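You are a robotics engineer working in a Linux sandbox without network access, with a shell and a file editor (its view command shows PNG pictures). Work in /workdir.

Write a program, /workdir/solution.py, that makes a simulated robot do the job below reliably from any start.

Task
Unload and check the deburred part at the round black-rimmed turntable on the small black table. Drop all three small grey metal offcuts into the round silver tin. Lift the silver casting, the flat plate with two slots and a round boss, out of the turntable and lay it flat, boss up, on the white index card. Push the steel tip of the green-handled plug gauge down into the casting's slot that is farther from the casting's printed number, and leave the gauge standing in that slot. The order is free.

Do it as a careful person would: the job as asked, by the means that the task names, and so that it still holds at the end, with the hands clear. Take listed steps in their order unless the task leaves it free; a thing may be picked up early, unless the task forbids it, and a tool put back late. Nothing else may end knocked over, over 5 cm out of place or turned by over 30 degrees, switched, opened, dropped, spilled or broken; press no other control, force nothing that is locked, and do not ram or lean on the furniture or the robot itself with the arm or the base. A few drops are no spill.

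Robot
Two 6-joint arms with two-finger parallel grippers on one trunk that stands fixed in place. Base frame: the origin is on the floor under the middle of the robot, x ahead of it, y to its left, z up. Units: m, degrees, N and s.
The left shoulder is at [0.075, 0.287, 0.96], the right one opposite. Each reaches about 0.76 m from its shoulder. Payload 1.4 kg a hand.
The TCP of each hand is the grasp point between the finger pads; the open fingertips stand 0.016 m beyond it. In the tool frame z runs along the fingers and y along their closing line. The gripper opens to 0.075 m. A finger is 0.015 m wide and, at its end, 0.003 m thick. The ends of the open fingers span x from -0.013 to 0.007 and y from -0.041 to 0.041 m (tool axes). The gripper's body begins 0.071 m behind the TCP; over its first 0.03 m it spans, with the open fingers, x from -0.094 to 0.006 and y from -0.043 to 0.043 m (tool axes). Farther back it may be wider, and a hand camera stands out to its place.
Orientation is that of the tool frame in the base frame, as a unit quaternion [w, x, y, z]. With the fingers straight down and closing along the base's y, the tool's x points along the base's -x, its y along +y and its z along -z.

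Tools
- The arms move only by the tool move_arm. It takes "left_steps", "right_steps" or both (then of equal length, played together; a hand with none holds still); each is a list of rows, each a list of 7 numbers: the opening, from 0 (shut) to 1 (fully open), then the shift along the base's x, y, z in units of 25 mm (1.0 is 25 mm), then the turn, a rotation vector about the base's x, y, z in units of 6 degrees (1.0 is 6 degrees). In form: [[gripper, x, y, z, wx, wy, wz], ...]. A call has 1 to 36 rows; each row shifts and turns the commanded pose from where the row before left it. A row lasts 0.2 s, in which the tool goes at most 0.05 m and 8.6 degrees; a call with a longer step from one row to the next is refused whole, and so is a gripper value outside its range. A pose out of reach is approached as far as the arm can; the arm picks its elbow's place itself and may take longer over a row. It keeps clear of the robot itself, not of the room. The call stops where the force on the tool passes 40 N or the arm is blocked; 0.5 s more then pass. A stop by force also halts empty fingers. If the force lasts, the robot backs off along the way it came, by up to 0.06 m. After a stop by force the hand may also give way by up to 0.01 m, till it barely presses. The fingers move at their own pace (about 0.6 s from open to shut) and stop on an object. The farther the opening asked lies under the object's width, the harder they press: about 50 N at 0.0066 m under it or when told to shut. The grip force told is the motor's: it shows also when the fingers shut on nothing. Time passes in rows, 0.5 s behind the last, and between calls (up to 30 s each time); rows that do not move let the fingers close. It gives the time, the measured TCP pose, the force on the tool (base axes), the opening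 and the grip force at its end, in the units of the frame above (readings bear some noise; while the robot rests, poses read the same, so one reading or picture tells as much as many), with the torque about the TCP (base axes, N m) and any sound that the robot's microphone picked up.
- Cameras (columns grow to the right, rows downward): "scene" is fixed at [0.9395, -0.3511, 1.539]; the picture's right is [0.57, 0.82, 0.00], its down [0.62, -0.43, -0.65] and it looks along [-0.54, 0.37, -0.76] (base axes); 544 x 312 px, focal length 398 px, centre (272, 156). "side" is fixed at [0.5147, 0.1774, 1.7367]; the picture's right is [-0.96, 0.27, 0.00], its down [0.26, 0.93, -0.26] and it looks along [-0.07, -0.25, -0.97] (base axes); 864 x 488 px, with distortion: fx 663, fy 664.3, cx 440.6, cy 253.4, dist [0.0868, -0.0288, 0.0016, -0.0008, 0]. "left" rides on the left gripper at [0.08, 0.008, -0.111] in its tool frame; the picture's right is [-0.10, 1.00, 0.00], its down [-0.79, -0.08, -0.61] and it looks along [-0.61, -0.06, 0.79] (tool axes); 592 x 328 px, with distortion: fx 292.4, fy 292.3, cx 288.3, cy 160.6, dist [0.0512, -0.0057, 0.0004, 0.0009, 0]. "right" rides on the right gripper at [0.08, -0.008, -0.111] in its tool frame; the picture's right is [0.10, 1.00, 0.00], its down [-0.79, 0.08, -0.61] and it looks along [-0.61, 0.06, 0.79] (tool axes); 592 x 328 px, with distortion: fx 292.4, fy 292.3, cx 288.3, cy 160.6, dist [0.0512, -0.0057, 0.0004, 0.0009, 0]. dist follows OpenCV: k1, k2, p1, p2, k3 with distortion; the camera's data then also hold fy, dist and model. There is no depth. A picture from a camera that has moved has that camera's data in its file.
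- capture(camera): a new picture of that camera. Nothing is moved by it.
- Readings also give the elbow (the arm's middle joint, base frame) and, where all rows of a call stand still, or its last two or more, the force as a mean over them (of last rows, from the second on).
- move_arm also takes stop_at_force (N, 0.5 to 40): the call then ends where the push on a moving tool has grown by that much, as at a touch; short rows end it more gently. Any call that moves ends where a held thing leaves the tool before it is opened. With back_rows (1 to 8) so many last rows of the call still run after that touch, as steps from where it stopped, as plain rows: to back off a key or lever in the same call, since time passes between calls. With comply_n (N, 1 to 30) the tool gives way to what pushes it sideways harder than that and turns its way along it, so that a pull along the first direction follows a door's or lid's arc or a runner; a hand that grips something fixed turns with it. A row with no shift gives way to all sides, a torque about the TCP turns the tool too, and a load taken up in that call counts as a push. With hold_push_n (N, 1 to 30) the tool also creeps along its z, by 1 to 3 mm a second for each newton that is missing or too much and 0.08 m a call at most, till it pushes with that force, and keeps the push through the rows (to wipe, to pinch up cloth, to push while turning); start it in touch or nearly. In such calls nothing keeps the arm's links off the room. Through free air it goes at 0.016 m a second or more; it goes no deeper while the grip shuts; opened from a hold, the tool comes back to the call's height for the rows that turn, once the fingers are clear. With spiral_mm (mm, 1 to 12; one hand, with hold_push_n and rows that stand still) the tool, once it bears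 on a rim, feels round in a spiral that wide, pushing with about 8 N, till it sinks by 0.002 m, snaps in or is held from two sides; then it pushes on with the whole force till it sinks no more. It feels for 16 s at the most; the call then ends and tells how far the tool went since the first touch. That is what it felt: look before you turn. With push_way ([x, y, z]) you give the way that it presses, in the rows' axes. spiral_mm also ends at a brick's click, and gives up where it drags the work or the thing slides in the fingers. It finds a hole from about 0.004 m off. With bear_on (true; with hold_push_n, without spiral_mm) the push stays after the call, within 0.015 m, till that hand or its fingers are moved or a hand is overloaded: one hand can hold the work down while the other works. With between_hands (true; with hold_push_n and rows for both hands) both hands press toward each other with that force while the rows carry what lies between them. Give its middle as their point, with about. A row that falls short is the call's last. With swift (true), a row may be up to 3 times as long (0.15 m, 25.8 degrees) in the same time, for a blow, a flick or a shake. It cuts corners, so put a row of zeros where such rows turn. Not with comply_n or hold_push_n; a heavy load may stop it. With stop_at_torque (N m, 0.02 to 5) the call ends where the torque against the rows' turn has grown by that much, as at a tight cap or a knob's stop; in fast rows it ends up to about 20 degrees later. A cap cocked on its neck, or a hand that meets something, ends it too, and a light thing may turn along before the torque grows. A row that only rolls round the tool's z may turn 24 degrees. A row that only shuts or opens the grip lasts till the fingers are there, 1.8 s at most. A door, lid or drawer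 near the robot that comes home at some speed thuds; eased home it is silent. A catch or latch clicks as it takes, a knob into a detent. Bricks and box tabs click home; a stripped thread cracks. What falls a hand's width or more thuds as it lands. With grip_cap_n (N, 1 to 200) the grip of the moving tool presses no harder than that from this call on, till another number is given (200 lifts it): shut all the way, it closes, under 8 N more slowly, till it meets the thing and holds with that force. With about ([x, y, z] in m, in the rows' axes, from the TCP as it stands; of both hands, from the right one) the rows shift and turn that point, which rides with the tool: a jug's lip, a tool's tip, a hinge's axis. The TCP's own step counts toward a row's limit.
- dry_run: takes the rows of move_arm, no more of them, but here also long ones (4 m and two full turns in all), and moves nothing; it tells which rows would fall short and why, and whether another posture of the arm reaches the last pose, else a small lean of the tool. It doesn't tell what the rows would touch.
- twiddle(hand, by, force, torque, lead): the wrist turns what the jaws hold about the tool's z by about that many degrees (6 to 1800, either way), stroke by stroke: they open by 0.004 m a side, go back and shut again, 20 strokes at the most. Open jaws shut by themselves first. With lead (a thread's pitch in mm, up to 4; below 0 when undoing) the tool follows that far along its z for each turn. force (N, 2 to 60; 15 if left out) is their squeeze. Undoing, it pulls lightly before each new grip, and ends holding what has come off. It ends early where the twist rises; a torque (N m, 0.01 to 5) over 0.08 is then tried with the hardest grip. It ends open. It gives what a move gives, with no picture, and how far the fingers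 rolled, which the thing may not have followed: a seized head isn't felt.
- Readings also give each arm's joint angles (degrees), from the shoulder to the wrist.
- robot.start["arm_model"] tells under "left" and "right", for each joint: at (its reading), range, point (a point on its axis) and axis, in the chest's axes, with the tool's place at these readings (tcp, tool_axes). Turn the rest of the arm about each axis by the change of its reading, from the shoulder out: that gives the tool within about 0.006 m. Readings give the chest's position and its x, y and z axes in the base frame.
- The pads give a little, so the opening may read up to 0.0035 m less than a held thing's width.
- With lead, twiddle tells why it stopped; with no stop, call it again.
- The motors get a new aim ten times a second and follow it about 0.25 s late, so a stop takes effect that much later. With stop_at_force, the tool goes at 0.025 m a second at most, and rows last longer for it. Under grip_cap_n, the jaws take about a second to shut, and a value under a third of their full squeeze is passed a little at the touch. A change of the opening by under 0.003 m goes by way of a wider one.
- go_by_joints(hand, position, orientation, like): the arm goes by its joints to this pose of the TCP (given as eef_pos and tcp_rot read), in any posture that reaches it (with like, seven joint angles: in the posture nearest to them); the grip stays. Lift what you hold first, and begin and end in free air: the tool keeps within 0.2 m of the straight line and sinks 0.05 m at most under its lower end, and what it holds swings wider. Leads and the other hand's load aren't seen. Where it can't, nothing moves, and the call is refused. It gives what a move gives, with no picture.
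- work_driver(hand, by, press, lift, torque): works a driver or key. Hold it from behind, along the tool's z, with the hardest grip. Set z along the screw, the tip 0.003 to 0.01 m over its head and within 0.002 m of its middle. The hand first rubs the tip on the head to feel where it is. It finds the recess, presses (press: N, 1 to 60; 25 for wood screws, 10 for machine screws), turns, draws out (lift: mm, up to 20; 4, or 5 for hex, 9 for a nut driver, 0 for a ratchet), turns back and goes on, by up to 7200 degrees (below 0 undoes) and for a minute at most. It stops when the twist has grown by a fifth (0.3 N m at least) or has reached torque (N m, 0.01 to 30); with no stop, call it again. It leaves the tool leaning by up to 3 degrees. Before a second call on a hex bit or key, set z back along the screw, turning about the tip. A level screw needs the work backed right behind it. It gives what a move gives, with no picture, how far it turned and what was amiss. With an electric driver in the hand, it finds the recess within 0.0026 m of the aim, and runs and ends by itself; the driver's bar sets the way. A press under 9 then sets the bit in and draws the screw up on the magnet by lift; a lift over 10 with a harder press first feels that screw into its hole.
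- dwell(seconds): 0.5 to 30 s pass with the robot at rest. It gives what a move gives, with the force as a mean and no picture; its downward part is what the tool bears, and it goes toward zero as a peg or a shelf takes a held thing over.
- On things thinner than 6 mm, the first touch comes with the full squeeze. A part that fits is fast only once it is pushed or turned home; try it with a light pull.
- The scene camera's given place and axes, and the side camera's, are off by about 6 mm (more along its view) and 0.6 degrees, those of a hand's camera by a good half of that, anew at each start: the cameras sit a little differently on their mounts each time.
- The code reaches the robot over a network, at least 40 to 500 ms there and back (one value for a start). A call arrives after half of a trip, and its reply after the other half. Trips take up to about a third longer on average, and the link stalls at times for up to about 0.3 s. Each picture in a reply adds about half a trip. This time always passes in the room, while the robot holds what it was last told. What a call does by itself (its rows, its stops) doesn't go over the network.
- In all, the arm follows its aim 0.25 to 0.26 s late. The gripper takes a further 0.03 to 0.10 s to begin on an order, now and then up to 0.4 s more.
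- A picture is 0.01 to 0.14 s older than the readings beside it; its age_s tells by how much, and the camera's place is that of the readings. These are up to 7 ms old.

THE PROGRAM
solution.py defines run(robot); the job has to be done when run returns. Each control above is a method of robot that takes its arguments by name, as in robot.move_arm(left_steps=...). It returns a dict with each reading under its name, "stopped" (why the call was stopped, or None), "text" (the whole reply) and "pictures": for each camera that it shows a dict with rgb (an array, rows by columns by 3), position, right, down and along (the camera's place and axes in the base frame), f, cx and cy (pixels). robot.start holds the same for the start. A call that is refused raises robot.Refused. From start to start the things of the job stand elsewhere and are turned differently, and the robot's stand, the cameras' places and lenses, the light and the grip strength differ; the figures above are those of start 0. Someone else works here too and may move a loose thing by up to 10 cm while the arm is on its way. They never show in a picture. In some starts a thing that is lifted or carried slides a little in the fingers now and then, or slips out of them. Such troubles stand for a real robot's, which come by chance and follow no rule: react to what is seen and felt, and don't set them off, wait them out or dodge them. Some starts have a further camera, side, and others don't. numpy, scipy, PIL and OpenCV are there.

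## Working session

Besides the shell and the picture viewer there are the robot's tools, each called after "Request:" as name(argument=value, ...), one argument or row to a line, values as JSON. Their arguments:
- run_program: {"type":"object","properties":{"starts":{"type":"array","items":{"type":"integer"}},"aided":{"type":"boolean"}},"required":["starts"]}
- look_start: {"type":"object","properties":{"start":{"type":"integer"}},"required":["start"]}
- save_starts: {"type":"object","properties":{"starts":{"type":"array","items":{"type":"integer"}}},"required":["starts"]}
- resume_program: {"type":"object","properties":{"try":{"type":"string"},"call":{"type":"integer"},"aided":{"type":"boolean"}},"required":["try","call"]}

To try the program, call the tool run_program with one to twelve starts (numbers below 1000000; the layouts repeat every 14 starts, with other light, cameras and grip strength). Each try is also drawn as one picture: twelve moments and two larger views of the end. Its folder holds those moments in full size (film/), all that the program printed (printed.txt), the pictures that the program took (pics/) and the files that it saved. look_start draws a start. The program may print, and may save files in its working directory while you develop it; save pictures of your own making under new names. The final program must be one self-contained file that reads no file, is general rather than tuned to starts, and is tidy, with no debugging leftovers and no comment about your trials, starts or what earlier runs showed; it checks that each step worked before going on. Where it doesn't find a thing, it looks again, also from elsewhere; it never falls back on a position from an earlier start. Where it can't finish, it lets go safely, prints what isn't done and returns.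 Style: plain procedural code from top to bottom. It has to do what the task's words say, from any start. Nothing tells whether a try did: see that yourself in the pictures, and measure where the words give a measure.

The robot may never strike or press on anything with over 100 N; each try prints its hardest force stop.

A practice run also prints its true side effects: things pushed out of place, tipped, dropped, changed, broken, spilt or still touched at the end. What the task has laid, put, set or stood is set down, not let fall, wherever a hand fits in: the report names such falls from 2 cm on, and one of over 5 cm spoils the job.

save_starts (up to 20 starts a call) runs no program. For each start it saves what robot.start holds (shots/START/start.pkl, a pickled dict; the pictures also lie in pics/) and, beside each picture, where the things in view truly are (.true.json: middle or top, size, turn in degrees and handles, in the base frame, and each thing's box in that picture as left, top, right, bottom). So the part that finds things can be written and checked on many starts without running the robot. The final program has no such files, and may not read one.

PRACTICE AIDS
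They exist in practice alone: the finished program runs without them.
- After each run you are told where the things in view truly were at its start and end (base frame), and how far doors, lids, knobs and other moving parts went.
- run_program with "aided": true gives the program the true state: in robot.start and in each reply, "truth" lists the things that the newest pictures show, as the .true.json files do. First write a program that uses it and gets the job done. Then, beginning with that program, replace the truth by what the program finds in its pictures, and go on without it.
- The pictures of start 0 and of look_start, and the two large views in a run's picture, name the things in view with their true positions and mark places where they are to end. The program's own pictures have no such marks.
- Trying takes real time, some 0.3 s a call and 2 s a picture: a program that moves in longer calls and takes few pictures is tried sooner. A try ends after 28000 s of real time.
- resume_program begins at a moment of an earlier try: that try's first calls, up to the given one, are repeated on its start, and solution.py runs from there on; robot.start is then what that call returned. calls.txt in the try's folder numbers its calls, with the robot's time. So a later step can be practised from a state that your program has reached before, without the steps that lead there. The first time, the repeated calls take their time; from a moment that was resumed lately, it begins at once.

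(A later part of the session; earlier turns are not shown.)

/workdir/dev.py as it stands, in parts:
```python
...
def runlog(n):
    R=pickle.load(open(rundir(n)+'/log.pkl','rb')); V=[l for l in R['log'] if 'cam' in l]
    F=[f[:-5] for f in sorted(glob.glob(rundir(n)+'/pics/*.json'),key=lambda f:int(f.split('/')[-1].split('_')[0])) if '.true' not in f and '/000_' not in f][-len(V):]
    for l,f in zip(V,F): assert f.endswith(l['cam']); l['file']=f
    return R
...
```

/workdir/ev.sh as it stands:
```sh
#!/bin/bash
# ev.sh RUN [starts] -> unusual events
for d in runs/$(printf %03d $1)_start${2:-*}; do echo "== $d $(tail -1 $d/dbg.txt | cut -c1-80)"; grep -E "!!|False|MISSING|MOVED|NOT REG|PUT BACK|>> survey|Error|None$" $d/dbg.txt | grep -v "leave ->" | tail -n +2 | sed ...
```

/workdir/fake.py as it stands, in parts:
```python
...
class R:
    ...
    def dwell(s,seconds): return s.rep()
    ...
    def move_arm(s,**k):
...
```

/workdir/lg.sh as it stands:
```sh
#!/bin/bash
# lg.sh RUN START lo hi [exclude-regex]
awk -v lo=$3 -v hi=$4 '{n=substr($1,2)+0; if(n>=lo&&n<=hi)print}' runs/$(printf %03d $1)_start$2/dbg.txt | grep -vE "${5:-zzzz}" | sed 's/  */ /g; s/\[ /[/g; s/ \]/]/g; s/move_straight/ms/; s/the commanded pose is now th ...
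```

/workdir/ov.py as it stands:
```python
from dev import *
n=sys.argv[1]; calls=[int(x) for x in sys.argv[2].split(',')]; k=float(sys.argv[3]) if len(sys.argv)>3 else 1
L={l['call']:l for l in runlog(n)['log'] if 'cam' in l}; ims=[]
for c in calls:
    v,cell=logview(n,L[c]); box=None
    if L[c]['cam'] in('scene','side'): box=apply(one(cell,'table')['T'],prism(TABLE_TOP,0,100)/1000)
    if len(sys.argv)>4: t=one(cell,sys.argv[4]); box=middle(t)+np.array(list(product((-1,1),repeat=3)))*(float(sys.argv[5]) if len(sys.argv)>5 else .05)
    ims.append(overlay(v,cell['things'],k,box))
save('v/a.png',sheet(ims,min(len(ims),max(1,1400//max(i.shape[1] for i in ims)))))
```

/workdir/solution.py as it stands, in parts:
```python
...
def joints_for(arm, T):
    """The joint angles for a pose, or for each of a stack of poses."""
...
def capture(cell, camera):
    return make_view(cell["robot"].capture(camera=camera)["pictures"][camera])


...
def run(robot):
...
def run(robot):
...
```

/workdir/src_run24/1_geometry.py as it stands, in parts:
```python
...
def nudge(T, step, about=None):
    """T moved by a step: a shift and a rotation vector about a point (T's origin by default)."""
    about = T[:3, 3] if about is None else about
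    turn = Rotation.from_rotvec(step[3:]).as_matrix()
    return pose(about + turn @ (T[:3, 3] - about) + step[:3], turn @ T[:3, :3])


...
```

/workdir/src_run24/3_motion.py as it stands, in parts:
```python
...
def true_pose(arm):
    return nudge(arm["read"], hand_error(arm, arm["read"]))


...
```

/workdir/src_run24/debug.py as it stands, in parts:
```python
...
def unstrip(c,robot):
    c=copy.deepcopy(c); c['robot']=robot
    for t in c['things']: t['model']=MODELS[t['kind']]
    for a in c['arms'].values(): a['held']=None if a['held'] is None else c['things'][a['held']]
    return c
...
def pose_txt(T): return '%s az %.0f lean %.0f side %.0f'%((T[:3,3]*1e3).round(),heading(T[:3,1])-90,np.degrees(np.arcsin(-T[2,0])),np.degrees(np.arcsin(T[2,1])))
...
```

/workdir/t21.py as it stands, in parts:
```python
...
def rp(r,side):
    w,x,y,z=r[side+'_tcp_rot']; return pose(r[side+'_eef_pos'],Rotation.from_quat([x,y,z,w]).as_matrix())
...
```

Request:
run_program(
  starts=[15,16,18,19,22,26,31,35],
  aided=true,
)

```text
start 15: the program ran to its end; ended at 393 s after 198 calls; force stops 0; side effects: none; picture: runs/025_start15/film.png
truly, at the start (base frame, m): sprue offcut middle [0.534, -0.11, 0.744], turned 133.0 degrees; offcut tin middle [0.534, 0.053, 0.765], turned -135.0 degrees; sprue offcut middle [0.522, -0.042, 0.744], turned 114.0 degrees; sprue offcut middle [0.558, 0.197, 0.744], turned -105.0 degrees; finished casting middle [0.69, 0.136, 0.819], turned -135.0 degrees; index card middle [0.624, -0.062, 0.741], turned 63.0 degrees; plug gauge middle [0.559, -0.18, 0.747], turned -85.0 degrees; deburred slot top [0.694, 0.168, 0.797], turned -135.0 degrees
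truly, at the end (base frame, m): sprue offcut middle [0.531, 0.071, 0.751], turned -108.0 degrees; offcut tin middle [0.534, 0.053, 0.765], turned -135.0 degrees; sprue offcut middle [0.551, 0.072, 0.748], turned -146.0 degrees; sprue offcut middle [0.537, 0.049, 0.748], turned -63.0 degrees; finished casting middle [0.619, -0.062, 0.765], turned -95.0 degrees; index card middle [0.624, -0.061, 0.741], turned 63.0 degrees; plug gauge middle [0.601, -0.034, 0.785], turned 118.0 degrees; deburred slot top [0.601, -0.035, 0.742], turned -95.0 degrees
truly, parts that move: black turntable turns from 0 (shut) to 360 (open) degrees: -0 at the start, -0 to -0 on the way, 0 at the end
Done: the offcuts are in the tin, the casting is on the card, the gauge stands in its slot.

start 16: the program ran to its end; ended at 406 s after 209 calls; force stops 0; side effects: none; picture: runs/025_start16/film.png
truly, at the start (base frame, m): sprue offcut middle [0.473, -0.191, 0.744], turned -135.0 degrees; offcut tin middle [0.463, -0.018, 0.765], turned -135.0 degrees; sprue offcut middle [0.461, -0.157, 0.744], turned -147.0 degrees; sprue offcut middle [0.465, 0.092, 0.744], turned 174.0 degrees; finished casting middle [0.619, 0.065, 0.819], turned -135.0 degrees; index card middle [0.54, -0.134, 0.741], turned -85.0 degrees; plug gauge middle [0.488, -0.251, 0.747], turned -85.0 degrees; deburred slot top [0.623, 0.098, 0.797], turned -135.0 degrees; black turntable middle [0.62, 0.066, 0.763], turned to -0.0 degrees (shut 0.0, open 360.0); console emergency stop button middle [0.354, 0.495, 1.13], slid to 0.0 (shut 0.0, open 0.006)
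truly, at the end (base frame, m): sprue offcut middle [0.481, -0.002, 0.748], turned -147.0 degrees; offcut tin middle [0.463, -0.018, 0.765], turned -135.0 degrees; sprue offcut middle [0.457, -0.018, 0.756], turned -168.0 degrees; sprue offcut middle [0.462, -0.016, 0.748], turned 138.0 degrees; finished casting middle [0.541, -0.134, 0.765], turned -106.0 degrees; index card middle [0.539, -0.134, 0.741], turned -85.0 degrees; plug gauge middle [0.528, -0.105, 0.785], turned 112.0 degrees; deburred slot top [0.528, -0.105, 0.742], turned -106.0 degrees; console emergency stop button middle [0.354, 0.495, 1.13], slid to 0.0 (shut 0.0, open 0.006); black turntable middle [0.62, 0.066, 0.763], turned to -0.0 degrees (shut 0.0, open 360.0)
truly, parts that move: black turntable turns from 0 (shut) to 360 (open) degrees: -0 at the start, -0 to -0 on the way, -0 at the end; console emergency stop button slides from 0 (shut) to 6 (open) mm: 0 at the start, 0 to 0 on the way, 0 at the end
Done: the offcuts are in the tin, the casting is on the card, the gauge stands in its slot.

start 18: the program ran to its end; ended at 423 s after 200 calls; force stops 0; side effects: none; picture: runs/025_start18/film.png
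truly, at the start (base frame, m): sprue offcut middle [0.46, -0.194, 0.744], turned -73.0 degrees; offcut tin middle [0.463, -0.018, 0.765], turned -135.0 degrees; sprue offcut middle [0.475, -0.133, 0.744], turned 76.0 degrees; sprue offcut middle [0.484, 0.12, 0.744], turned 103.0 degrees; finished casting middle [0.619, 0.065, 0.819], turned -135.0 degrees; index card middle [0.54, -0.134, 0.741], turned -85.0 degrees; plug gauge middle [0.488, -0.251, 0.747], turned -85.0 degrees; deburred slot top [0.623, 0.098, 0.797], turned -135.0 degrees; black turntable middle [0.62, 0.066, 0.763], turned to -0.0 degrees (shut 0.0, open 360.0)
truly, at the end (base frame, m): sprue offcut middle [0.48, -0.001, 0.748], turned 41.0 degrees; offcut tin middle [0.463, -0.018, 0.765], turned -135.0 degrees; sprue offcut middle [0.448, -0.018, 0.753], turned 5.0 degrees; sprue offcut middle [0.464, -0.019, 0.748], turned 138.0 degrees; finished casting middle [0.541, -0.133, 0.765], turned -105.0 degrees; index card middle [0.54, -0.133, 0.741], turned -85.0 degrees; plug gauge middle [0.529, -0.103, 0.785], turned 119.0 degrees; deburred slot top [0.529, -0.104, 0.742], turned -105.0 degrees; black turntable middle [0.62, 0.066, 0.763], turned to 0.0 degrees (shut 0.0, open 360.0)
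truly, parts that move: black turntable turns from 0 (shut) to 360 (open) degrees: -0 at the start, -0 to -0 on the way, 0 at the end
Done: the offcuts are in the tin, the casting is on the card, the gauge stands in its slot.

start 19: the program ran to its end; ended at 412 s after 218 calls; force stops 0; side effects: offcut tin was pushed out of place; picture: runs/025_start19/film.png
truly, at the start (base frame, m): sprue offcut middle [0.509, -0.156, 0.744], turned -135.0 degrees; offcut tin middle [0.499, 0.018, 0.765], turned -135.0 degrees; sprue offcut middle [0.603, -0.178, 0.744], turned -116.0 degrees; sprue offcut middle [0.514, 0.126, 0.744], turned -150.0 degrees; finished casting middle [0.654, 0.1, 0.819], turned -135.0 degrees; index card middle [0.585, -0.055, 0.741], turned -117.0 degrees; plug gauge middle [0.523, -0.216, 0.747], turned -85.0 degrees; deburred slot top [0.659, 0.133, 0.797], turned -135.0 degrees
truly, at the end (base frame, m): sprue offcut middle [0.518, 0.079, 0.748], turned -121.0 degrees; offcut tin middle [0.503, 0.069, 0.765], turned -137.0 degrees; sprue offcut middle [0.516, 0.071, 0.756], turned -175.0 degrees; sprue offcut middle [0.496, 0.064, 0.748], turned 168.0 degrees; finished casting middle [0.571, -0.065, 0.765], turned 175.0 degrees; index card middle [0.585, -0.055, 0.741], turned -117.0 degrees; plug gauge middle [0.598, -0.047, 0.785], turned 113.0 degrees; deburred slot top [0.598, -0.047, 0.742], turned 175.0 degrees; black turntable middle [0.656, 0.101, 0.763], turned to -0.0 degrees (shut 0.0, open 360.0)
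truly, parts that move: black turntable turns from 0 (shut) to 360 (open) degrees: -0 at the start, -0 to -0 on the way, -0 at the end
Done: the offcuts are in the tin, the casting is on the card, the gauge stands in its slot.

start 22: the program ran to its end; ended at 357 s after 206 calls; force stops 0; side effects: none; picture: runs/025_start22/film.png
truly, at the start (base frame, m): sprue offcut middle [0.546, 0.017, 0.744], turned -125.0 degrees; offcut tin middle [0.498, 0.088, 0.765], turned -135.0 degrees; sprue offcut middle [0.497, -0.072, 0.744], turned 58.0 degrees; sprue offcut middle [0.523, 0.2, 0.744], turned 179.0 degrees; finished casting middle [0.654, 0.171, 0.819], turned -135.0 degrees; index card middle [0.624, -0.024, 0.741], turned 102.0 degrees; plug gauge middle [0.523, -0.145, 0.747], turned -85.0 degrees; deburred slot top [0.659, 0.204, 0.797], turned -135.0 degrees; black turntable middle [0.656, 0.172, 0.763], turned to -0.0 degrees (shut 0.0, open 360.0)
truly, at the end (base frame, m): sprue offcut middle [0.512, 0.104, 0.748], turned -142.0 degrees; offcut tin middle [0.498, 0.089, 0.765], turned -135.0 degrees; sprue offcut middle [0.472, 0.083, 0.748], turned -165.0 degrees; sprue offcut middle [0.502, 0.086, 0.748], turned 147.0 degrees; finished casting middle [0.599, -0.026, 0.765], turned -85.0 degrees; index card middle [0.624, -0.024, 0.741], turned 102.0 degrees; plug gauge middle [0.576, 0.001, 0.785], turned 123.0 degrees; deburred slot top [0.577, -0.002, 0.742], turned -85.0 degrees; console emergency stop button middle [0.389, 0.601, 1.13], slid to 0.0 (shut 0.0, open 0.006)
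truly, parts that move: black turntable turns from 0 (shut) to 360 (open) degrees: -0 at the start, -0 to -0 on the way, 0 at the end; console emergency stop button slides from 0 (shut) to 6 (open) mm: 0 at the start, 0 to 0 on the way, 0 at the end
Done: the offcuts are in the tin, the casting is on the card, the gauge stands in its slot.

start 26: the program ran to its end; ended at 404 s after 213 calls; force stops 0; side effects: none; picture: runs/025_start26/film.png
truly, at the start (base frame, m): sprue offcut middle [0.473, -0.191, 0.744], turned -135.0 degrees; offcut tin middle [0.463, -0.018, 0.765], turned -135.0 degrees; sprue offcut middle [0.458, -0.142, 0.744], turned -37.0 degrees; sprue offcut middle [0.496, 0.121, 0.744], turned 68.0 degrees; finished casting middle [0.619, 0.065, 0.819], turned -135.0 degrees; index card middle [0.561, -0.123, 0.741], turned 109.0 degrees; plug gauge middle [0.488, -0.251, 0.747], turned -85.0 degrees; deburred slot top [0.623, 0.098, 0.797], turned -135.0 degrees; black turntable middle [0.62, 0.066, 0.763], turned to -0.0 degrees (shut 0.0, open 360.0)
truly, at the end (base frame, m): sprue offcut middle [0.479, -0.004, 0.748], turned -148.0 degrees; offcut tin middle [0.463, -0.018, 0.765], turned -135.0 degrees; sprue offcut middle [0.443, -0.01, 0.748], turned 60.0 degrees; sprue offcut middle [0.465, -0.02, 0.748], turned -57.0 degrees; finished casting middle [0.551, -0.122, 0.765], turned -96.0 degrees; index card middle [0.561, -0.123, 0.741], turned 109.0 degrees; plug gauge middle [0.534, -0.096, 0.785], turned 114.0 degrees; deburred slot top [0.534, -0.095, 0.742], turned -96.0 degrees; black turntable middle [0.62, 0.066, 0.763], turned to 0.0 degrees (shut 0.0, open 360.0)
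truly, parts that move: black turntable turns from 0 (shut) to 360 (open) degrees: -0 at the start, -0 to -0 on the way, 0 at the end; console emergency stop button slides from 0 (shut) to 6 (open) mm: 0 at the start, 0 to 0 on the way, 0 at the end
Done: the offcuts are in the tin, the casting is on the card, the gauge stands in its slot.

start 31: the program ran to its end; ended at 398 s after 219 calls; force stops 0; side effects: none; picture: runs/025_start31/film.png
truly, at the start (base frame, m): sprue offcut middle [0.465, -0.104, 0.744], turned 121.0 degrees; offcut tin middle [0.463, 0.053, 0.765], turned -135.0 degrees; sprue offcut middle [0.522, 0.011, 0.744], turned 132.0 degrees; sprue offcut middle [0.532, 0.206, 0.744], turned 116.0 degrees; finished casting middle [0.619, 0.136, 0.819], turned -135.0 degrees; index card middle [0.54, -0.063, 0.741], turned -85.0 degrees; plug gauge middle [0.488, -0.18, 0.747], turned -85.0 degrees; deburred slot top [0.623, 0.168, 0.797], turned -135.0 degrees; black turntable middle [0.62, 0.136, 0.763], turned to -0.0 degrees (shut 0.0, open 360.0)
truly, at the end (base frame, m): sprue offcut middle [0.478, 0.073, 0.748], turned 49.0 degrees; offcut tin middle [0.463, 0.053, 0.765], turned -135.0 degrees; sprue offcut middle [0.475, 0.048, 0.748], turned 150.0 degrees; sprue offcut middle [0.455, 0.05, 0.748], turned 173.0 degrees; finished casting middle [0.545, -0.061, 0.765], turned -105.0 degrees; index card middle [0.54, -0.063, 0.741], turned -85.0 degrees; plug gauge middle [0.531, -0.034, 0.785], turned 122.0 degrees; deburred slot top [0.532, -0.032, 0.742], turned -105.0 degrees; black turntable middle [0.62, 0.136, 0.763], turned to 0.0 degrees (shut 0.0, open 360.0)
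truly, parts that move: black turntable turns from 0 (shut) to 360 (open) degrees: -0 at the start, -0 to -0 on the way, 0 at the end
Done: the offcuts are in the tin, the casting is on the card, the gauge stands in its slot.

start 35: the program ran to its end; ended at 385 s after 209 calls; force stops 0; side effects: none; picture: runs/025_start35/film.png
truly, at the start (base frame, m): sprue offcut middle [0.53, -0.113, 0.744], turned 150.0 degrees; offcut tin middle [0.534, 0.053, 0.765], turned -135.0 degrees; sprue offcut middle [0.544, -0.054, 0.744], turned -15.0 degrees; sprue offcut middle [0.589, 0.2, 0.744], turned -77.0 degrees; finished casting middle [0.69, 0.136, 0.819], turned -135.0 degrees; index card middle [0.61, -0.063, 0.741], turned -85.0 degrees; plug gauge middle [0.559, -0.18, 0.747], turned -85.0 degrees; deburred slot top [0.694, 0.168, 0.797], turned -135.0 degrees
truly, at the end (base frame, m): sprue offcut middle [0.545, 0.058, 0.75], turned 175.0 degrees; offcut tin middle [0.534, 0.053, 0.765], turned -135.0 degrees; sprue offcut middle [0.55, 0.071, 0.748], turned 5.0 degrees; sprue offcut middle [0.539, 0.04, 0.748], turned -167.0 degrees; finished casting middle [0.61, -0.062, 0.765], turned -104.0 degrees; index card middle [0.61, -0.063, 0.741], turned -85.0 degrees; plug gauge middle [0.598, -0.03, 0.785], turned 117.0 degrees; deburred slot top [0.597, -0.033, 0.742], turned -104.0 degrees
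truly, parts that move: black turntable turns from 0 (shut) to 360 (open) degrees: -0 at the start, -0 to -0 on the way, -0 at the end
Done: the offcuts are in the tin, the casting is on the card, the gauge stands in its slot.
```

```bash
cd /workdir; N=10 ./ev.sh 25; python3 - <<'EOF'
from dev import *
for n in ('25:19','15:5'):
    last=None
    for l in runlog(n)['log']:
        if 'cam' in l and l['truth']:
            t=[x for x in l['truth'] if x['name']=='offcut tin']
            if t and (t[0]['centre'],t[0]['yaw'])!=last: last=(t[0]['centre'],t[0]['yaw']); print(n,l['call'],l['cam'],last)
EOF
```

```text
== runs/025_start15 [198]  clock 393s real 956s cpu 130s
== runs/025_start16 [209]  clock 405s real 1002s cpu 158s
== runs/025_start18 [200]  clock 423s real 1026s cpu 149s
[87] view left e [ 11.5 13.2 -19.4] [ 4.8 2.5 -2. ] d [0. 0. 0.] [0. 0. 0.] NOT REGISTERED tab 0.12/136 cas 0.11/469
== runs/025_start19 [218]  clock 412s real 1036s cpu 155s
[57] MISSING tin -0.02/241 err[ -3.3 -51.6 0.3] yaw -2/-137.0 tilt 0.2/0
== runs/025_start22 [206]  clock 357s real 875s cpu 127s
== runs/025_start26 [213]  clock 404s real 984s cpu 150s
[51] MISSING offcut 0.03/49 err[-63.8 25. -0.1] yaw -133/-134.0 tilt 0.0/0
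[51] MOVED
[51] approach -> False
[51] take offcut False w 34.2 err[-0.4 -0.1 -0. ] yaw -131/-134.0 tilt 0.0/0 F [-1.8 0. 0.7]
== runs/025_start31 [219]  clock 398s real 983s cpu 138s
== runs/025_start35 [209]  clock 385s real 947s cpu 134s
25:19 3 right ([0.499, 0.018, 0.765], -135.0)
25:19 57 right ([0.503, 0.069, 0.765], -137.0)
15:5 3 right ([0.499, 0.018, 0.765], -135.0)
```

```bash
cd /workdir && W=170 ./lg.sh 25 19 36 66 ' \. ' | head -50; sed -n 44,60p runs/025_start19/calls.txt | tr '\n' ';'; ls runs/025_start19/ runs/025_start19/film; grep -l "MISSING tin" runs/*/dbg.txt
```

```text
[36] ms right True n 1 to [494. -160. 819.] miss [-1.1 -0. -5.2] [-0.3 0.6 -0.2] F [0.9 1.2 -2.2] w 12.1
[36] plan_drop 12.4s ['[493. 25. 773.] az 37 lean 40 side 0', 0.05, '[0. 0. 0.]']
[37] travel right True n 1 to [493. 25. 823.] miss [-0.7 -1. -1.7] [-0.2 0.3 0.4] F [0.3 -0.8 1.6] w 12.1
[38] view right e [-16. 5.6 10.1] [0.5 -4. 1.4] d [-1.5 -0.3 2.2] [-0.2 -0.2 0.1] tab 0.61/409 cas 0.64/89 tin 0.89/267 car 0.97/53 off 0.16/26
[38] confirm tin 0.89/267 err[0.7 -0.6 0.3] yaw -2/-135.0 tilt 0.2/0
[39] ms right True n 1 to [493. 25. 773.] miss [0.6 -1.9 -0.4] [-0.4 0.1 -0.4] F [0.2 0.1 1.9] w 12.1
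[41] ms right True n 1 to [493. 25. 823.] miss [-1.3 -0.9 -6.2] [0. 0.3 0.1] F [-0.3 -0.1 -1.6] w 23.9
[41] left 1
[41] plan_offcut_grasp 0.5s ['right', '[586. -181. 759.] az 56 lean 24 side 0', 0.034, '200']
[45] travel right True n 4 to [579. -192. 819.] miss [0. -0.7 -4.6] [0.2 0.6 0.2] F [1.4 0.9 -0.1] w 23.9
[47] view right e [-15.3 3.8 3.] [-0.4 -4.5 2.] d [-4.3 0.5 -2.3] [-0.3 -0.2 0.2] tab 0.59/484 cas 0.13/8 tin 0.78/148 car 0.94/54 gau 0.27/9 off 0.43/42
[48] confirm offcut 0.55/42 err[1. -0.5 -0.] yaw -113/-116.0 tilt 0.0/0
[49] ms right True n 1 to [585. -185. 779.] miss [-2.5 0.6 -2.3] [-0.1 0.5 0.3] F [-3.7 -0.2 1.] w 33.6
[50] view right e [-15.8 2.4 3.2] [-0.3 -4.7 2.1] d [-1. -1.8 -0.2] [0.1 -0.3 0.1] tab 0.60/396 tin 0.73/115 car 0.98/50 gau 0.25/61 off 0.47/45
[50] confirm offcut 0.46/45 err[1.3 -0.7 -0.] yaw -114/-116.0 tilt 0.0/0
[51] ms right True n 1 to [587. -182. 759.] miss [-0.2 0.8 -1.] [0.2 -0.1 -0.2] F [7.1 0.1 0.8] w 33.6
[51] approach -> True
[52] take offcut True w 11.8 err[2.3 -3.7 -1.] yaw -114/-129.0 tilt 0.0/2 F [-0.8 -1.3 0.7]
[53] ms right True n 1 to [580. -192. 818.] miss [4. 0.7 4.2] [-0.1 -0.6 -0.] F [7.3 1.5 -0.2] w 11.7
[53] plan_drop 7.6s ['[482. 16. 774.] az 37 lean 24 side 0', 0.05, '[0. 0. 0.]']
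[56] travel right True n 3 to [482. 16. 824.] miss [-0.1 0.8 -2.1] [-0.5 0.7 -0.1] F [-8.8 -6.4 0.7] w 11.7
[57] view right e [-14.9 6.2 5.8] [0.8 -4.1 2.] d [-0.1 -0.2 -0.7] [0. -0.2 0.1] tab 0.67/432 cas 0.72/68 tin -0.02/241 car 1.07/85 off 0.07/22
[57] MISSING tin -0.02/241 err[-3.3 -51.6 0.3] yaw -2/-137.0 tilt 0.2/0
[58] find_again tin True err[1. -0. -0.] yaw -1/-137.0 tilt 0.0/0
[58] plan_drop 11.3s ['[493. 68. 783.] az 16 lean 32 side 0', 0.04, '[0. 0. 0.]']
[59] travel right True n 1 to [493. 68. 823.] miss [-1.1 -0.3 -5.7] [-0.3 0.1 0.1] F [-7.1 -7.3 0.8] w 11.7
[60] view right e [-16.6 7.3 7.2] [0.6 -3.6 1.6] d [0. 0.3 -0.5] [0.1 -0.1 -0.1] tab 0.63/376 cas 0.61/84 tin 0.92/245 car 1.04/88 off 0.01/22
[60] confirm tin 0.92/245 err[1. -0.1 0.2] yaw -1/-137.0 tilt 0.0/0
[62] ms right True n 2 to [493. 68. 783.] miss [-0.6 -1.7 -3.2] [-0.1 0.2 0.2] F [-4.3 -2.9 1.3] w 11.7
[64] ms right True n 1 to [493. 68. 823.] miss [-2.4 -1.2 -6.3] [-0.4 0.9 0.] F [-0.4 -0.3 -2.7] w 23.7
[64] left 0
[64] >> place_casting
[64] plan_casting_grasp 2.7s ['left', '[606. 65. 827.] az -45 lean 35 side 3']
[64] plan_casting_place 0.1s [2.14, ['[507. -64. 777.] az -90 lean 35 side -0']]
[64] plan_watch 3.4s ['[512. -192. 865.] az 71 lean 40 side 0']
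[65] travel right True n 1 to [512. -192. 865.] miss [-2.7 0.9 -2.] [-0.3 0.8 -0.3] F [-4.7 -0.9 0.2] w 23.7
44 117.1 s move_arm;45 118.6 s move_arm;46 119.5 s move_arm;47 119.7 s capture;48 121.2 s capture;49 123.4 s move_arm;50 123.6 s capture;51 126.9 s move_arm;52 128.0 s move_arm;53 130.3 s move_arm;54 141.1 s move_arm;55 142.4 s move_arm;56 143.8 s move_arm;57 144.0 s capture;58 146.0 s capture;59 155.4 s move_arm;60 155.6 s capture;runs/025_start19/:
calls.txt
dbg.txt
film
film.png
log.pkl
pics
printed.txt
solution.py

runs/025_start19/film:
00_0s.png
01_44s.png
02_73s.png
03_115s.png
04_174s.png
05_208s.png
06_250s.png
07_285s.png
08_351s.png
09_386s.png
10_396s.png
11_412s.png
runs/008_start1/dbg.txt
runs/017_start0/dbg.txt
runs/017_start2/dbg.txt
runs/025_start19/dbg.txt
```

```bash
cd /workdir && python3 - <<'EOF'
from t21 import *
for n in ('8:1','17:0','17:2','25:19'):
    last=None
    try: R=runlog(n)
    except Exception as e: print(n,e); continue
    for l in R['log']:
        if 'cam' in l and l['truth']:
            t=[x for x in l['truth'] if x['name']=='offcut tin']
            if t and (t[0]['centre'],t[0]['yaw'])!=last: last=(t[0]['centre'],t[0]['yaw']); print(n,l['call'],l['cam'],last)
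c=unstrip([l for l in R['log'] if l['call']==57 and 'cam' in l][0]['cell']); A=c['arms']['right']
for k,a,r in R['moves']:
    if 52<=k<=56:
        A['read']=rp(r,'right'); print(k,len(a['right_steps']),pose_txt(true_pose(A)),r['right_wrist_force'],np.array(r['right_joint angles']))
EOF
grep -B6 "MISSING tin" runs/017_start[02]/dbg.txt | grep -E "travel|MISSING" | sed 's/  */ /g' | cut -c1-170
```

```text
8:1 3 right ([0.534, 0.053, 0.765], -135.0)
8:1 5 right ([0.564, 0.051, 0.765], -133.0)
8:1 119 right ([0.563, 0.053, 0.765], -133.0)
17:0 3 right ([0.499, -0.053, 0.765], -135.0)
17:0 147 left ([0.475, -0.028, 0.765], -126.0)
17:0 162 left ([0.474, -0.028, 0.765], -126.0)
17:0 192 right ([0.474, -0.027, 0.765], -126.0)
17:2 3 right ([0.463, -0.018, 0.765], -135.0)
17:2 5 right ([0.493, -0.024, 0.765], -133.0)
25:19 3 right ([0.499, 0.018, 0.765], -135.0)
25:19 57 right ([0.503, 0.069, 0.765], -137.0)
52 1 [ 587. -181.  758.] az 54 lean 24 side 0 [-0.8, -1.3, 0.7] [  9.8  78.2   0.   29.5  58.3  72.9 -39.1]
53 8 [ 584. -191.  822.] az 54 lean 24 side -1 [7.3, 1.5, -0.2] [  8.8  70.9   0.   29.6  65.   72.8 -40.3]
54 11 [481.  13. 816.] az 37 lean 24 side -0 [-7.7, -7.1, -0.9] [34.7 58.6  0.  55.8 45.9 88.6  0.4]
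55 3 [485.  18. 829.] az 37 lean 24 side -0 [-6.4, -5.9, 0.0] [34.9 59.   0.  52.2 48.3 88.6  0.4]
56 3 [482.  16. 821.] az 37 lean 23 side -0 [-8.8, -6.4, 0.7] [34.9 59.4  0.  53.  48.1 88.6  0.6]
runs/017_start0/dbg.txt-[172] travel right True n 1 to [ 270. -420. 980.] miss [ 4.2 -0.2 4.8] [-0.1 -1.4 0.2] F [ 2.4 1.2 -1.1] w 75.1
runs/017_start0/dbg.txt-[173] travel left True n 1 to [512. 100. 857.] miss [-1.7 -1.4 3.5] [ 0.2 -0.1 0.1] F [-0.7 -0.1 0.9] w 60.3
runs/017_start0/dbg.txt-[177] MISSING casting 0.12/791 err[-1.5 21.3 10.7] yaw -146/-157.0 tilt 9.2/14
runs/017_start0/dbg.txt:[177] MISSING tin -0.06/195 err[ 24.7 -24.5 -0.4] yaw -1/-126.0 tilt 0.2/0
runs/017_start2/dbg.txt-[6] travel right True n 1 to [ 270. -420. 980.] miss [-1.8 0.8 1.3] [0.2 0.3 0.2] F [-0.3 1.6 -2.3] w 75.4
runs/017_start2/dbg.txt-[7] travel left True n 1 to [483. 108. 859.] miss [ 0.3 -0.2 1.3] [-0.3 -0.1 0.1] F [-6.5 3.9 -1.6] w 75.2
runs/017_start2/dbg.txt:[10] MISSING tin 0.26/674 err[-31.2 7. -0.1] yaw -1/-133.0 tilt 0.0/0
```

```bash
cd /workdir && python3 ov.py 25:19 38,57,60 1.2
```

```text
(no output)
```

View /workdir/v/a.png

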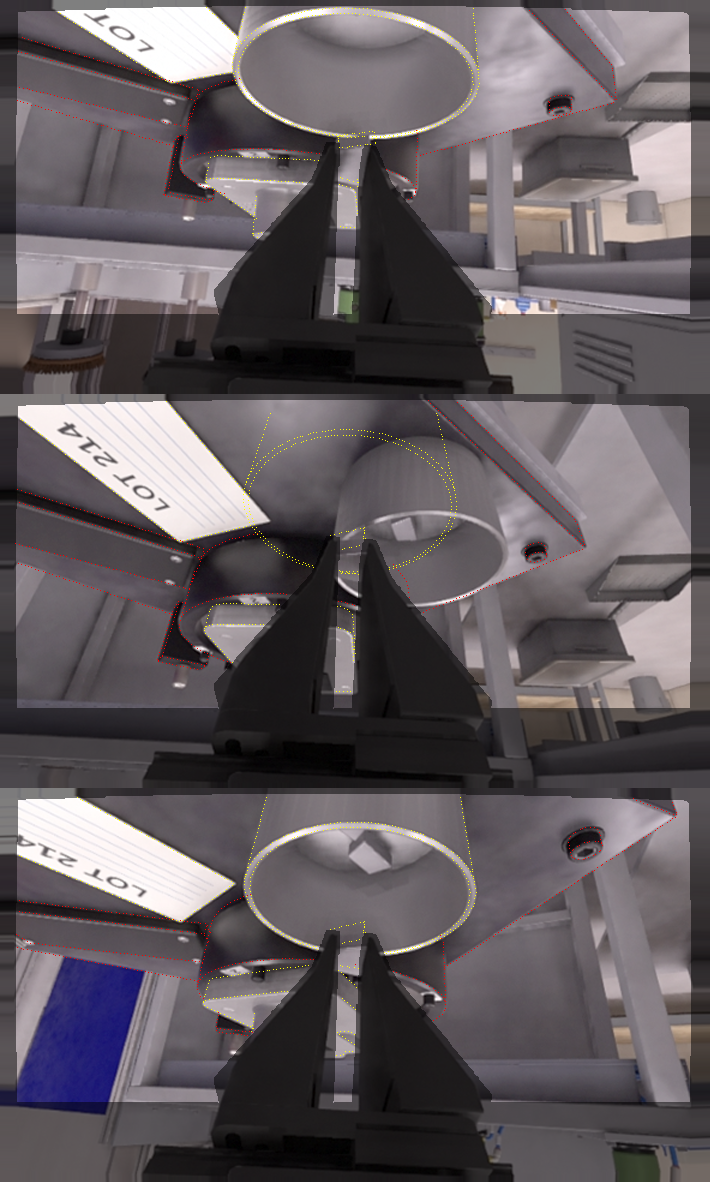

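```bash
cd /workdir && python3 - <<'EOF'
from t21 import *
R=runlog('25:19'); rows=[a for k,a,r in R['moves'] if k==54][0]['right_steps']
open('solution.py','w').write('''def run(robot):
    rows=%r
    rows.insert(0,[rows[0][0],0,0,1.2,0,0,0])
    r=robot.move_arm(right_steps=rows); print(r['right_eef_pos'],r['right_joint angles'])
    robot.dwell(seconds=3)
'''%rows)
for l in R['log']:
    if l.get('cam')=='right' and l['call']<62: A=l['cell']['arms']['right']; print(l['call'],'q',joints_for(A,A['read']).round(0),'bias',A['bias'].round(1),'fr',A['friction'].round(1))
for k,a,r in R['moves']:
    if 42<=k<=56 and 'right_steps' in a: print(k,np.array(r['right_joint angles'])[[0,1,3,4,5,6]], joints_for(A,rp(r,'right')).round(1))
EOF
```

```text
3 q [15. 46. 52. 72.  0.  0.] bias [-0.  -0.   0.1 -0.2 -0.1 -0.2] fr [0.2 0.7 0.5 0.1 0.2 0.2]
5 q [28. 57. 36. 75. -1.  1.] bias [-0.1  0.3 -0.4  0.1  0.   0. ] fr [0.2 0.9 0.9 0.4 0.2 0.1]
30 q [ 18.  57.  44.  76.  -4. -27.] bias [-0.  -0.1  0.5 -0.5  0.1 -0.1] fr [0.2 0.5 0.3 0.1 0.2 0.2]
33 q [ 18.  60.  46.  70.  -4. -27.] bias [ 0.1  0.   0.2 -0.3 -0.  -0.1] fr [0.1 0.6 0.2 0.1 0.3 0.2]
38 q [35. 47. 68. 29. -2.  0.] bias [ 0.1 -0.1  0.3 -0.4  0.2  0.2] fr [0.2 0.5 0.2 0.2 0.4 0.3]
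47 q [  9.  69.  22.  76. -18. -43.] bias [ 0.1  0.1  0.7 -0.4 -0.   0.1] fr [0.2 0.7 0.2 0.1 0.2 0.2]
50 q [  9.  74.  20.  73. -17. -41.] bias [ 0.   0.1  0.4 -0.4  0.   0.2] fr [0.2 0.7 0.4 0.1 0.2 0.3]
57 q [35. 59. 39. 62. -1.  1.] bias [ 0.   0.1  0.7 -0.   0.2  0.2] fr [0.2 0.7 0.2 0.5 0.3 0.3]
60 q [41. 64. 33. 57. 12. 24.] bias [-0.  -0.   0.3  0.4  0.1  0.2] fr [0.2 0.6 0.5 0.2 0.2 0.3]
42 [  9.1  67.3  36.8  61.7  72.5 -42.4] [  9.1  67.3  23.   75.4 -17.6 -42.4]
43 [  8.9  67.6  38.7  61.4  72.3 -43.1] [  8.9  67.8  24.6  75.3 -17.7 -43.1]
44 [  8.8  68.5  36.8  63.9  72.3 -42.9] [  8.8  68.5  23.2  77.5 -17.7 -42.9]
45 [  8.7  69.   35.4  63.1  72.  -43.2] [  8.7  69.   21.6  76.8 -18.1 -43.2]
46 [  8.8  68.9  35.6  62.8  72.  -43.2] [  8.8  68.8  22.   76.5 -18.  -43.2]
49 [  9.4  73.8  34.1  58.8  72.6 -40.6] [  9.3  73.9  20.1  72.8 -17.4 -40.6]
51 [  9.8  78.2  29.5  58.4  72.9 -39.1] [  9.9  78.1  15.9  72.1 -17.  -39.1]
52 [  9.8  78.2  29.5  58.3  72.9 -39.1] [  9.8  78.2  15.9  72.  -17.  -39.1]
53 [  8.8  70.9  29.6  65.   72.8 -40.3] [  8.8  71.5  14.8  79.4 -17.2 -40.2]
54 [34.7 58.6 55.8 45.9 88.6  0.4] [34.7 58.6 42.1 59.6 -1.4  0.3]
55 [34.9 59.  52.2 48.3 88.6  0.4] [34.9 59.  38.5 62.  -1.4  0.4]
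56 [34.9 59.4 53.  48.1 88.6  0.6] [34.9 59.4 39.3 61.7 -1.5  0.7]
```

Request:
resume_program(
  try="025_start19",
  call=53,
)

```text
start 19: the program ran to its end; ended at 136 s after 2 calls; force stops 0; side effects: offcut is still touched; picture: runs/026_start19/film.png
truly, at the start (base frame, m): sprue offcut middle [0.509, -0.156, 0.744], turned -135.0 degrees; offcut tin middle [0.499, 0.018, 0.765], turned -135.0 degrees; sprue offcut middle [0.603, -0.178, 0.744], turned -116.0 degrees; sprue offcut middle [0.514, 0.126, 0.744], turned -150.0 degrees; finished casting middle [0.654, 0.1, 0.819], turned -135.0 degrees; index card middle [0.585, -0.055, 0.741], turned -117.0 degrees; plug gauge middle [0.523, -0.216, 0.747], turned -85.0 degrees; deburred slot top [0.659, 0.133, 0.797], turned -135.0 degrees
truly, at the end (base frame, m): sprue offcut middle [0.51, 0.035, 0.75], turned -121.0 degrees; offcut tin middle [0.499, 0.018, 0.765], turned -135.0 degrees; sprue offcut middle [0.503, 0.021, 0.832], turned -146.0 degrees; sprue offcut middle [0.489, 0.015, 0.748], turned 170.0 degrees; finished casting middle [0.654, 0.1, 0.819], turned -135.0 degrees; index card middle [0.585, -0.055, 0.741], turned -117.0 degrees; plug gauge middle [0.523, -0.216, 0.747], turned -85.0 degrees; deburred slot top [0.659, 0.133, 0.797], turned -135.0 degrees; black turntable middle [0.656, 0.101, 0.763], turned to -0.0 degrees (shut 0.0, open 360.0)
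truly, parts that move: black turntable turns from 0 (shut) to 360 (open) degrees: -0 at the start, -0 to -0 on the way, -0 at the end
[0.4966, 0.0081, 0.8385] [34.7, 57.3, 0.0, 51.8, 50.9, 88.3, 0.2]
```

```bash
cd /workdir && cat > t36.py <<'EOF'
from t21 import *
R=runlog('25:19'); c=unstrip([l for l in R['log'] if l['call']==57 and 'cam' in l][0]['cell']); A=c['arms']['right']
L=[l for l in R['log'] if l['call']==50 and 'cam' in l][0]['cell']['arms']['right']; C=L['command']
for k,a,r in R['moves']:
    if 51<=k<=56:
        print(k,'t',r['clock'],'read',joints_for(A,rp(r,'right')).round(1))
        for row in a['right_steps']:
            C=nudge(C,np.r_[np.array(row[1:4])*.025,np.radians(row[4:])*6]); A['read']=C
            if k>=53: print('    ',(true_pose(A)[:3,3]*1e3).round(),joints_for(A,C).round(1))
EOF
python3 t36.py
```

```text
51 t 126.9 read [  9.9  78.1  15.9  72.1 -17.  -39.1]
52 t 128.0 read [  9.8  78.2  15.9  72.  -17.  -39.1]
53 t 130.3 read [  8.8  71.5  14.8  79.4 -17.2 -40.2]
     [ 584. -185.  762.] [  9.6  77.1  16.9  72.8 -16.7 -39.3]
     [ 582. -186.  774.] [  9.4  75.2  18.1  73.5 -17.3 -39.5]
     [ 581. -188.  785.] [  9.2  73.6  18.7  74.6 -17.3 -39.7]
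     [ 579. -190.  797.] [  8.9  72.1  19.   75.8 -17.4 -40. ]
     [ 585. -191.  817.] [  8.7  70.8  17.2  77.2 -17.5 -40.2]
     [ 584. -192.  823.] [  8.6  70.3  17.   78.  -17.5 -40.3]
     [ 584. -193.  826.] [  8.6  70.   16.9  78.4 -17.5 -40.4]
     [ 583. -193.  827.] [  8.5  69.9  16.8  78.6 -17.5 -40.4]
54 t 141.1 read [34.7 58.6 42.1 59.6 -1.4  0.3]
     [ 581. -185.  826.] [  9.6  69.6  17.7  77.9 -16.5 -38.9]
     [ 570. -161.  834.] [ 12.4  64.   26.9  72.9 -15.  -34.1]
     [ 553. -127.  839.] [ 16.6  59.3  35.   67.9 -12.6 -27.3]
     [537. -93. 839.] [ 21.   56.7  40.1  64.2 -10.  -20.5]
     [520. -58. 839.] [ 25.4  55.5  42.6  62.   -7.3 -13.7]
     [502. -24. 838.] [29.8 55.5 43.1 60.9 -4.5 -7. ]
     [495.  -0. 827.] [32.6 58.  41.  60.3 -2.8 -2.8]
     [489.  10. 823.] [33.9 58.6 40.7 60.  -1.9 -0.9]
     [487.  15. 820.] [34.5 58.9 40.6 59.7 -1.5  0.1]
     [485.  17. 819.] [34.8 59.1 40.6 59.6 -1.3  0.6]
     [484.  18. 818.] [35.  59.2 40.6 59.5 -1.2  0.8]
55 t 142.4 read [34.9 59.  38.5 62.  -1.4  0.4]
     [482.  18. 820.] [35.  59.2 39.9 60.7 -1.2  0.9]
     [483.  19. 823.] [35.1 59.2 39.3 61.3 -1.2  1. ]
     [483.  19. 825.] [35.1 59.2 39.  61.5 -1.2  1. ]
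56 t 143.8 read [34.9 59.4 39.3 61.7 -1.5  0.7]
     [481.  18. 819.] [35.1 59.8 39.  61.7 -1.2  1. ]
     [480.  17. 816.] [35.1 60.1 39.  62.  -1.1  1.1]
     [479.  16. 815.] [35.1 60.2 39.  62.1 -1.1  1.1]
```

```bash
cd /workdir && python3 - <<'EOF'
from t21 import *
R=runlog('25:19'); rows=[a for k,a,r in R['moves'] if k==54][0]['right_steps']
open('solution.py','w').write('''def run(robot):
    rows=%r
    for part in (rows[:7],rows[7:]):
        r=robot.move_arm(right_steps=part); print(r['clock'],r['right_eef_pos'],r['right_joint angles'])
        print([(t['centre'],t['yaw']) for t in robot.capture(camera='right')['truth'] if t['name']=='offcut tin'])
    robot.dwell(seconds=15)
'''%rows)
EOF
```

```text
(no output)
```

Request:
resume_program(
  try="025_start19",
  call=53,
  aided=true,
)

```text
start 19: the program ran to its end; ended at 149 s after 5 calls; force stops 0; side effects: offcut is still touched; picture: runs/027_start19/film.png
truly, at the start (base frame, m): sprue offcut middle [0.509, -0.156, 0.744], turned -135.0 degrees; offcut tin middle [0.499, 0.018, 0.765], turned -135.0 degrees; sprue offcut middle [0.603, -0.178, 0.744], turned -116.0 degrees; sprue offcut middle [0.514, 0.126, 0.744], turned -150.0 degrees; finished casting middle [0.654, 0.1, 0.819], turned -135.0 degrees; index card middle [0.585, -0.055, 0.741], turned -117.0 degrees; plug gauge middle [0.523, -0.216, 0.747], turned -85.0 degrees; deburred slot top [0.659, 0.133, 0.797], turned -135.0 degrees
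truly, at the end (base frame, m): sprue offcut middle [0.51, 0.064, 0.75], turned -121.0 degrees; offcut tin middle [0.498, 0.049, 0.765], turned -135.0 degrees; sprue offcut middle [0.505, 0.025, 0.808], turned -146.0 degrees; sprue offcut middle [0.49, 0.043, 0.748], turned 170.0 degrees; finished casting middle [0.654, 0.1, 0.819], turned -135.0 degrees; index card middle [0.585, -0.055, 0.741], turned -117.0 degrees; plug gauge middle [0.523, -0.216, 0.747], turned -85.0 degrees; deburred slot top [0.659, 0.133, 0.797], turned -135.0 degrees; black turntable middle [0.656, 0.101, 0.763], turned to -0.0 degrees (shut 0.0, open 360.0)
truly, parts that move: black turntable turns from 0 (shut) to 360 (open) degrees: -0 at the start, -0 to -0 on the way, -0 at the end
130.9 [0.5054, -0.0098, 0.821] [32.5, 56.9, 0.0, 56.6, 46.3, 87.1, -3.2]
[([0.498, 0.049, 0.765], -135.0)]
132.6 [0.5015, 0.0128, 0.8177] [34.8, 58.6, 0.0, 54.3, 45.7, 88.4, 0.4]
[([0.498, 0.049, 0.765], -135.0)]
```

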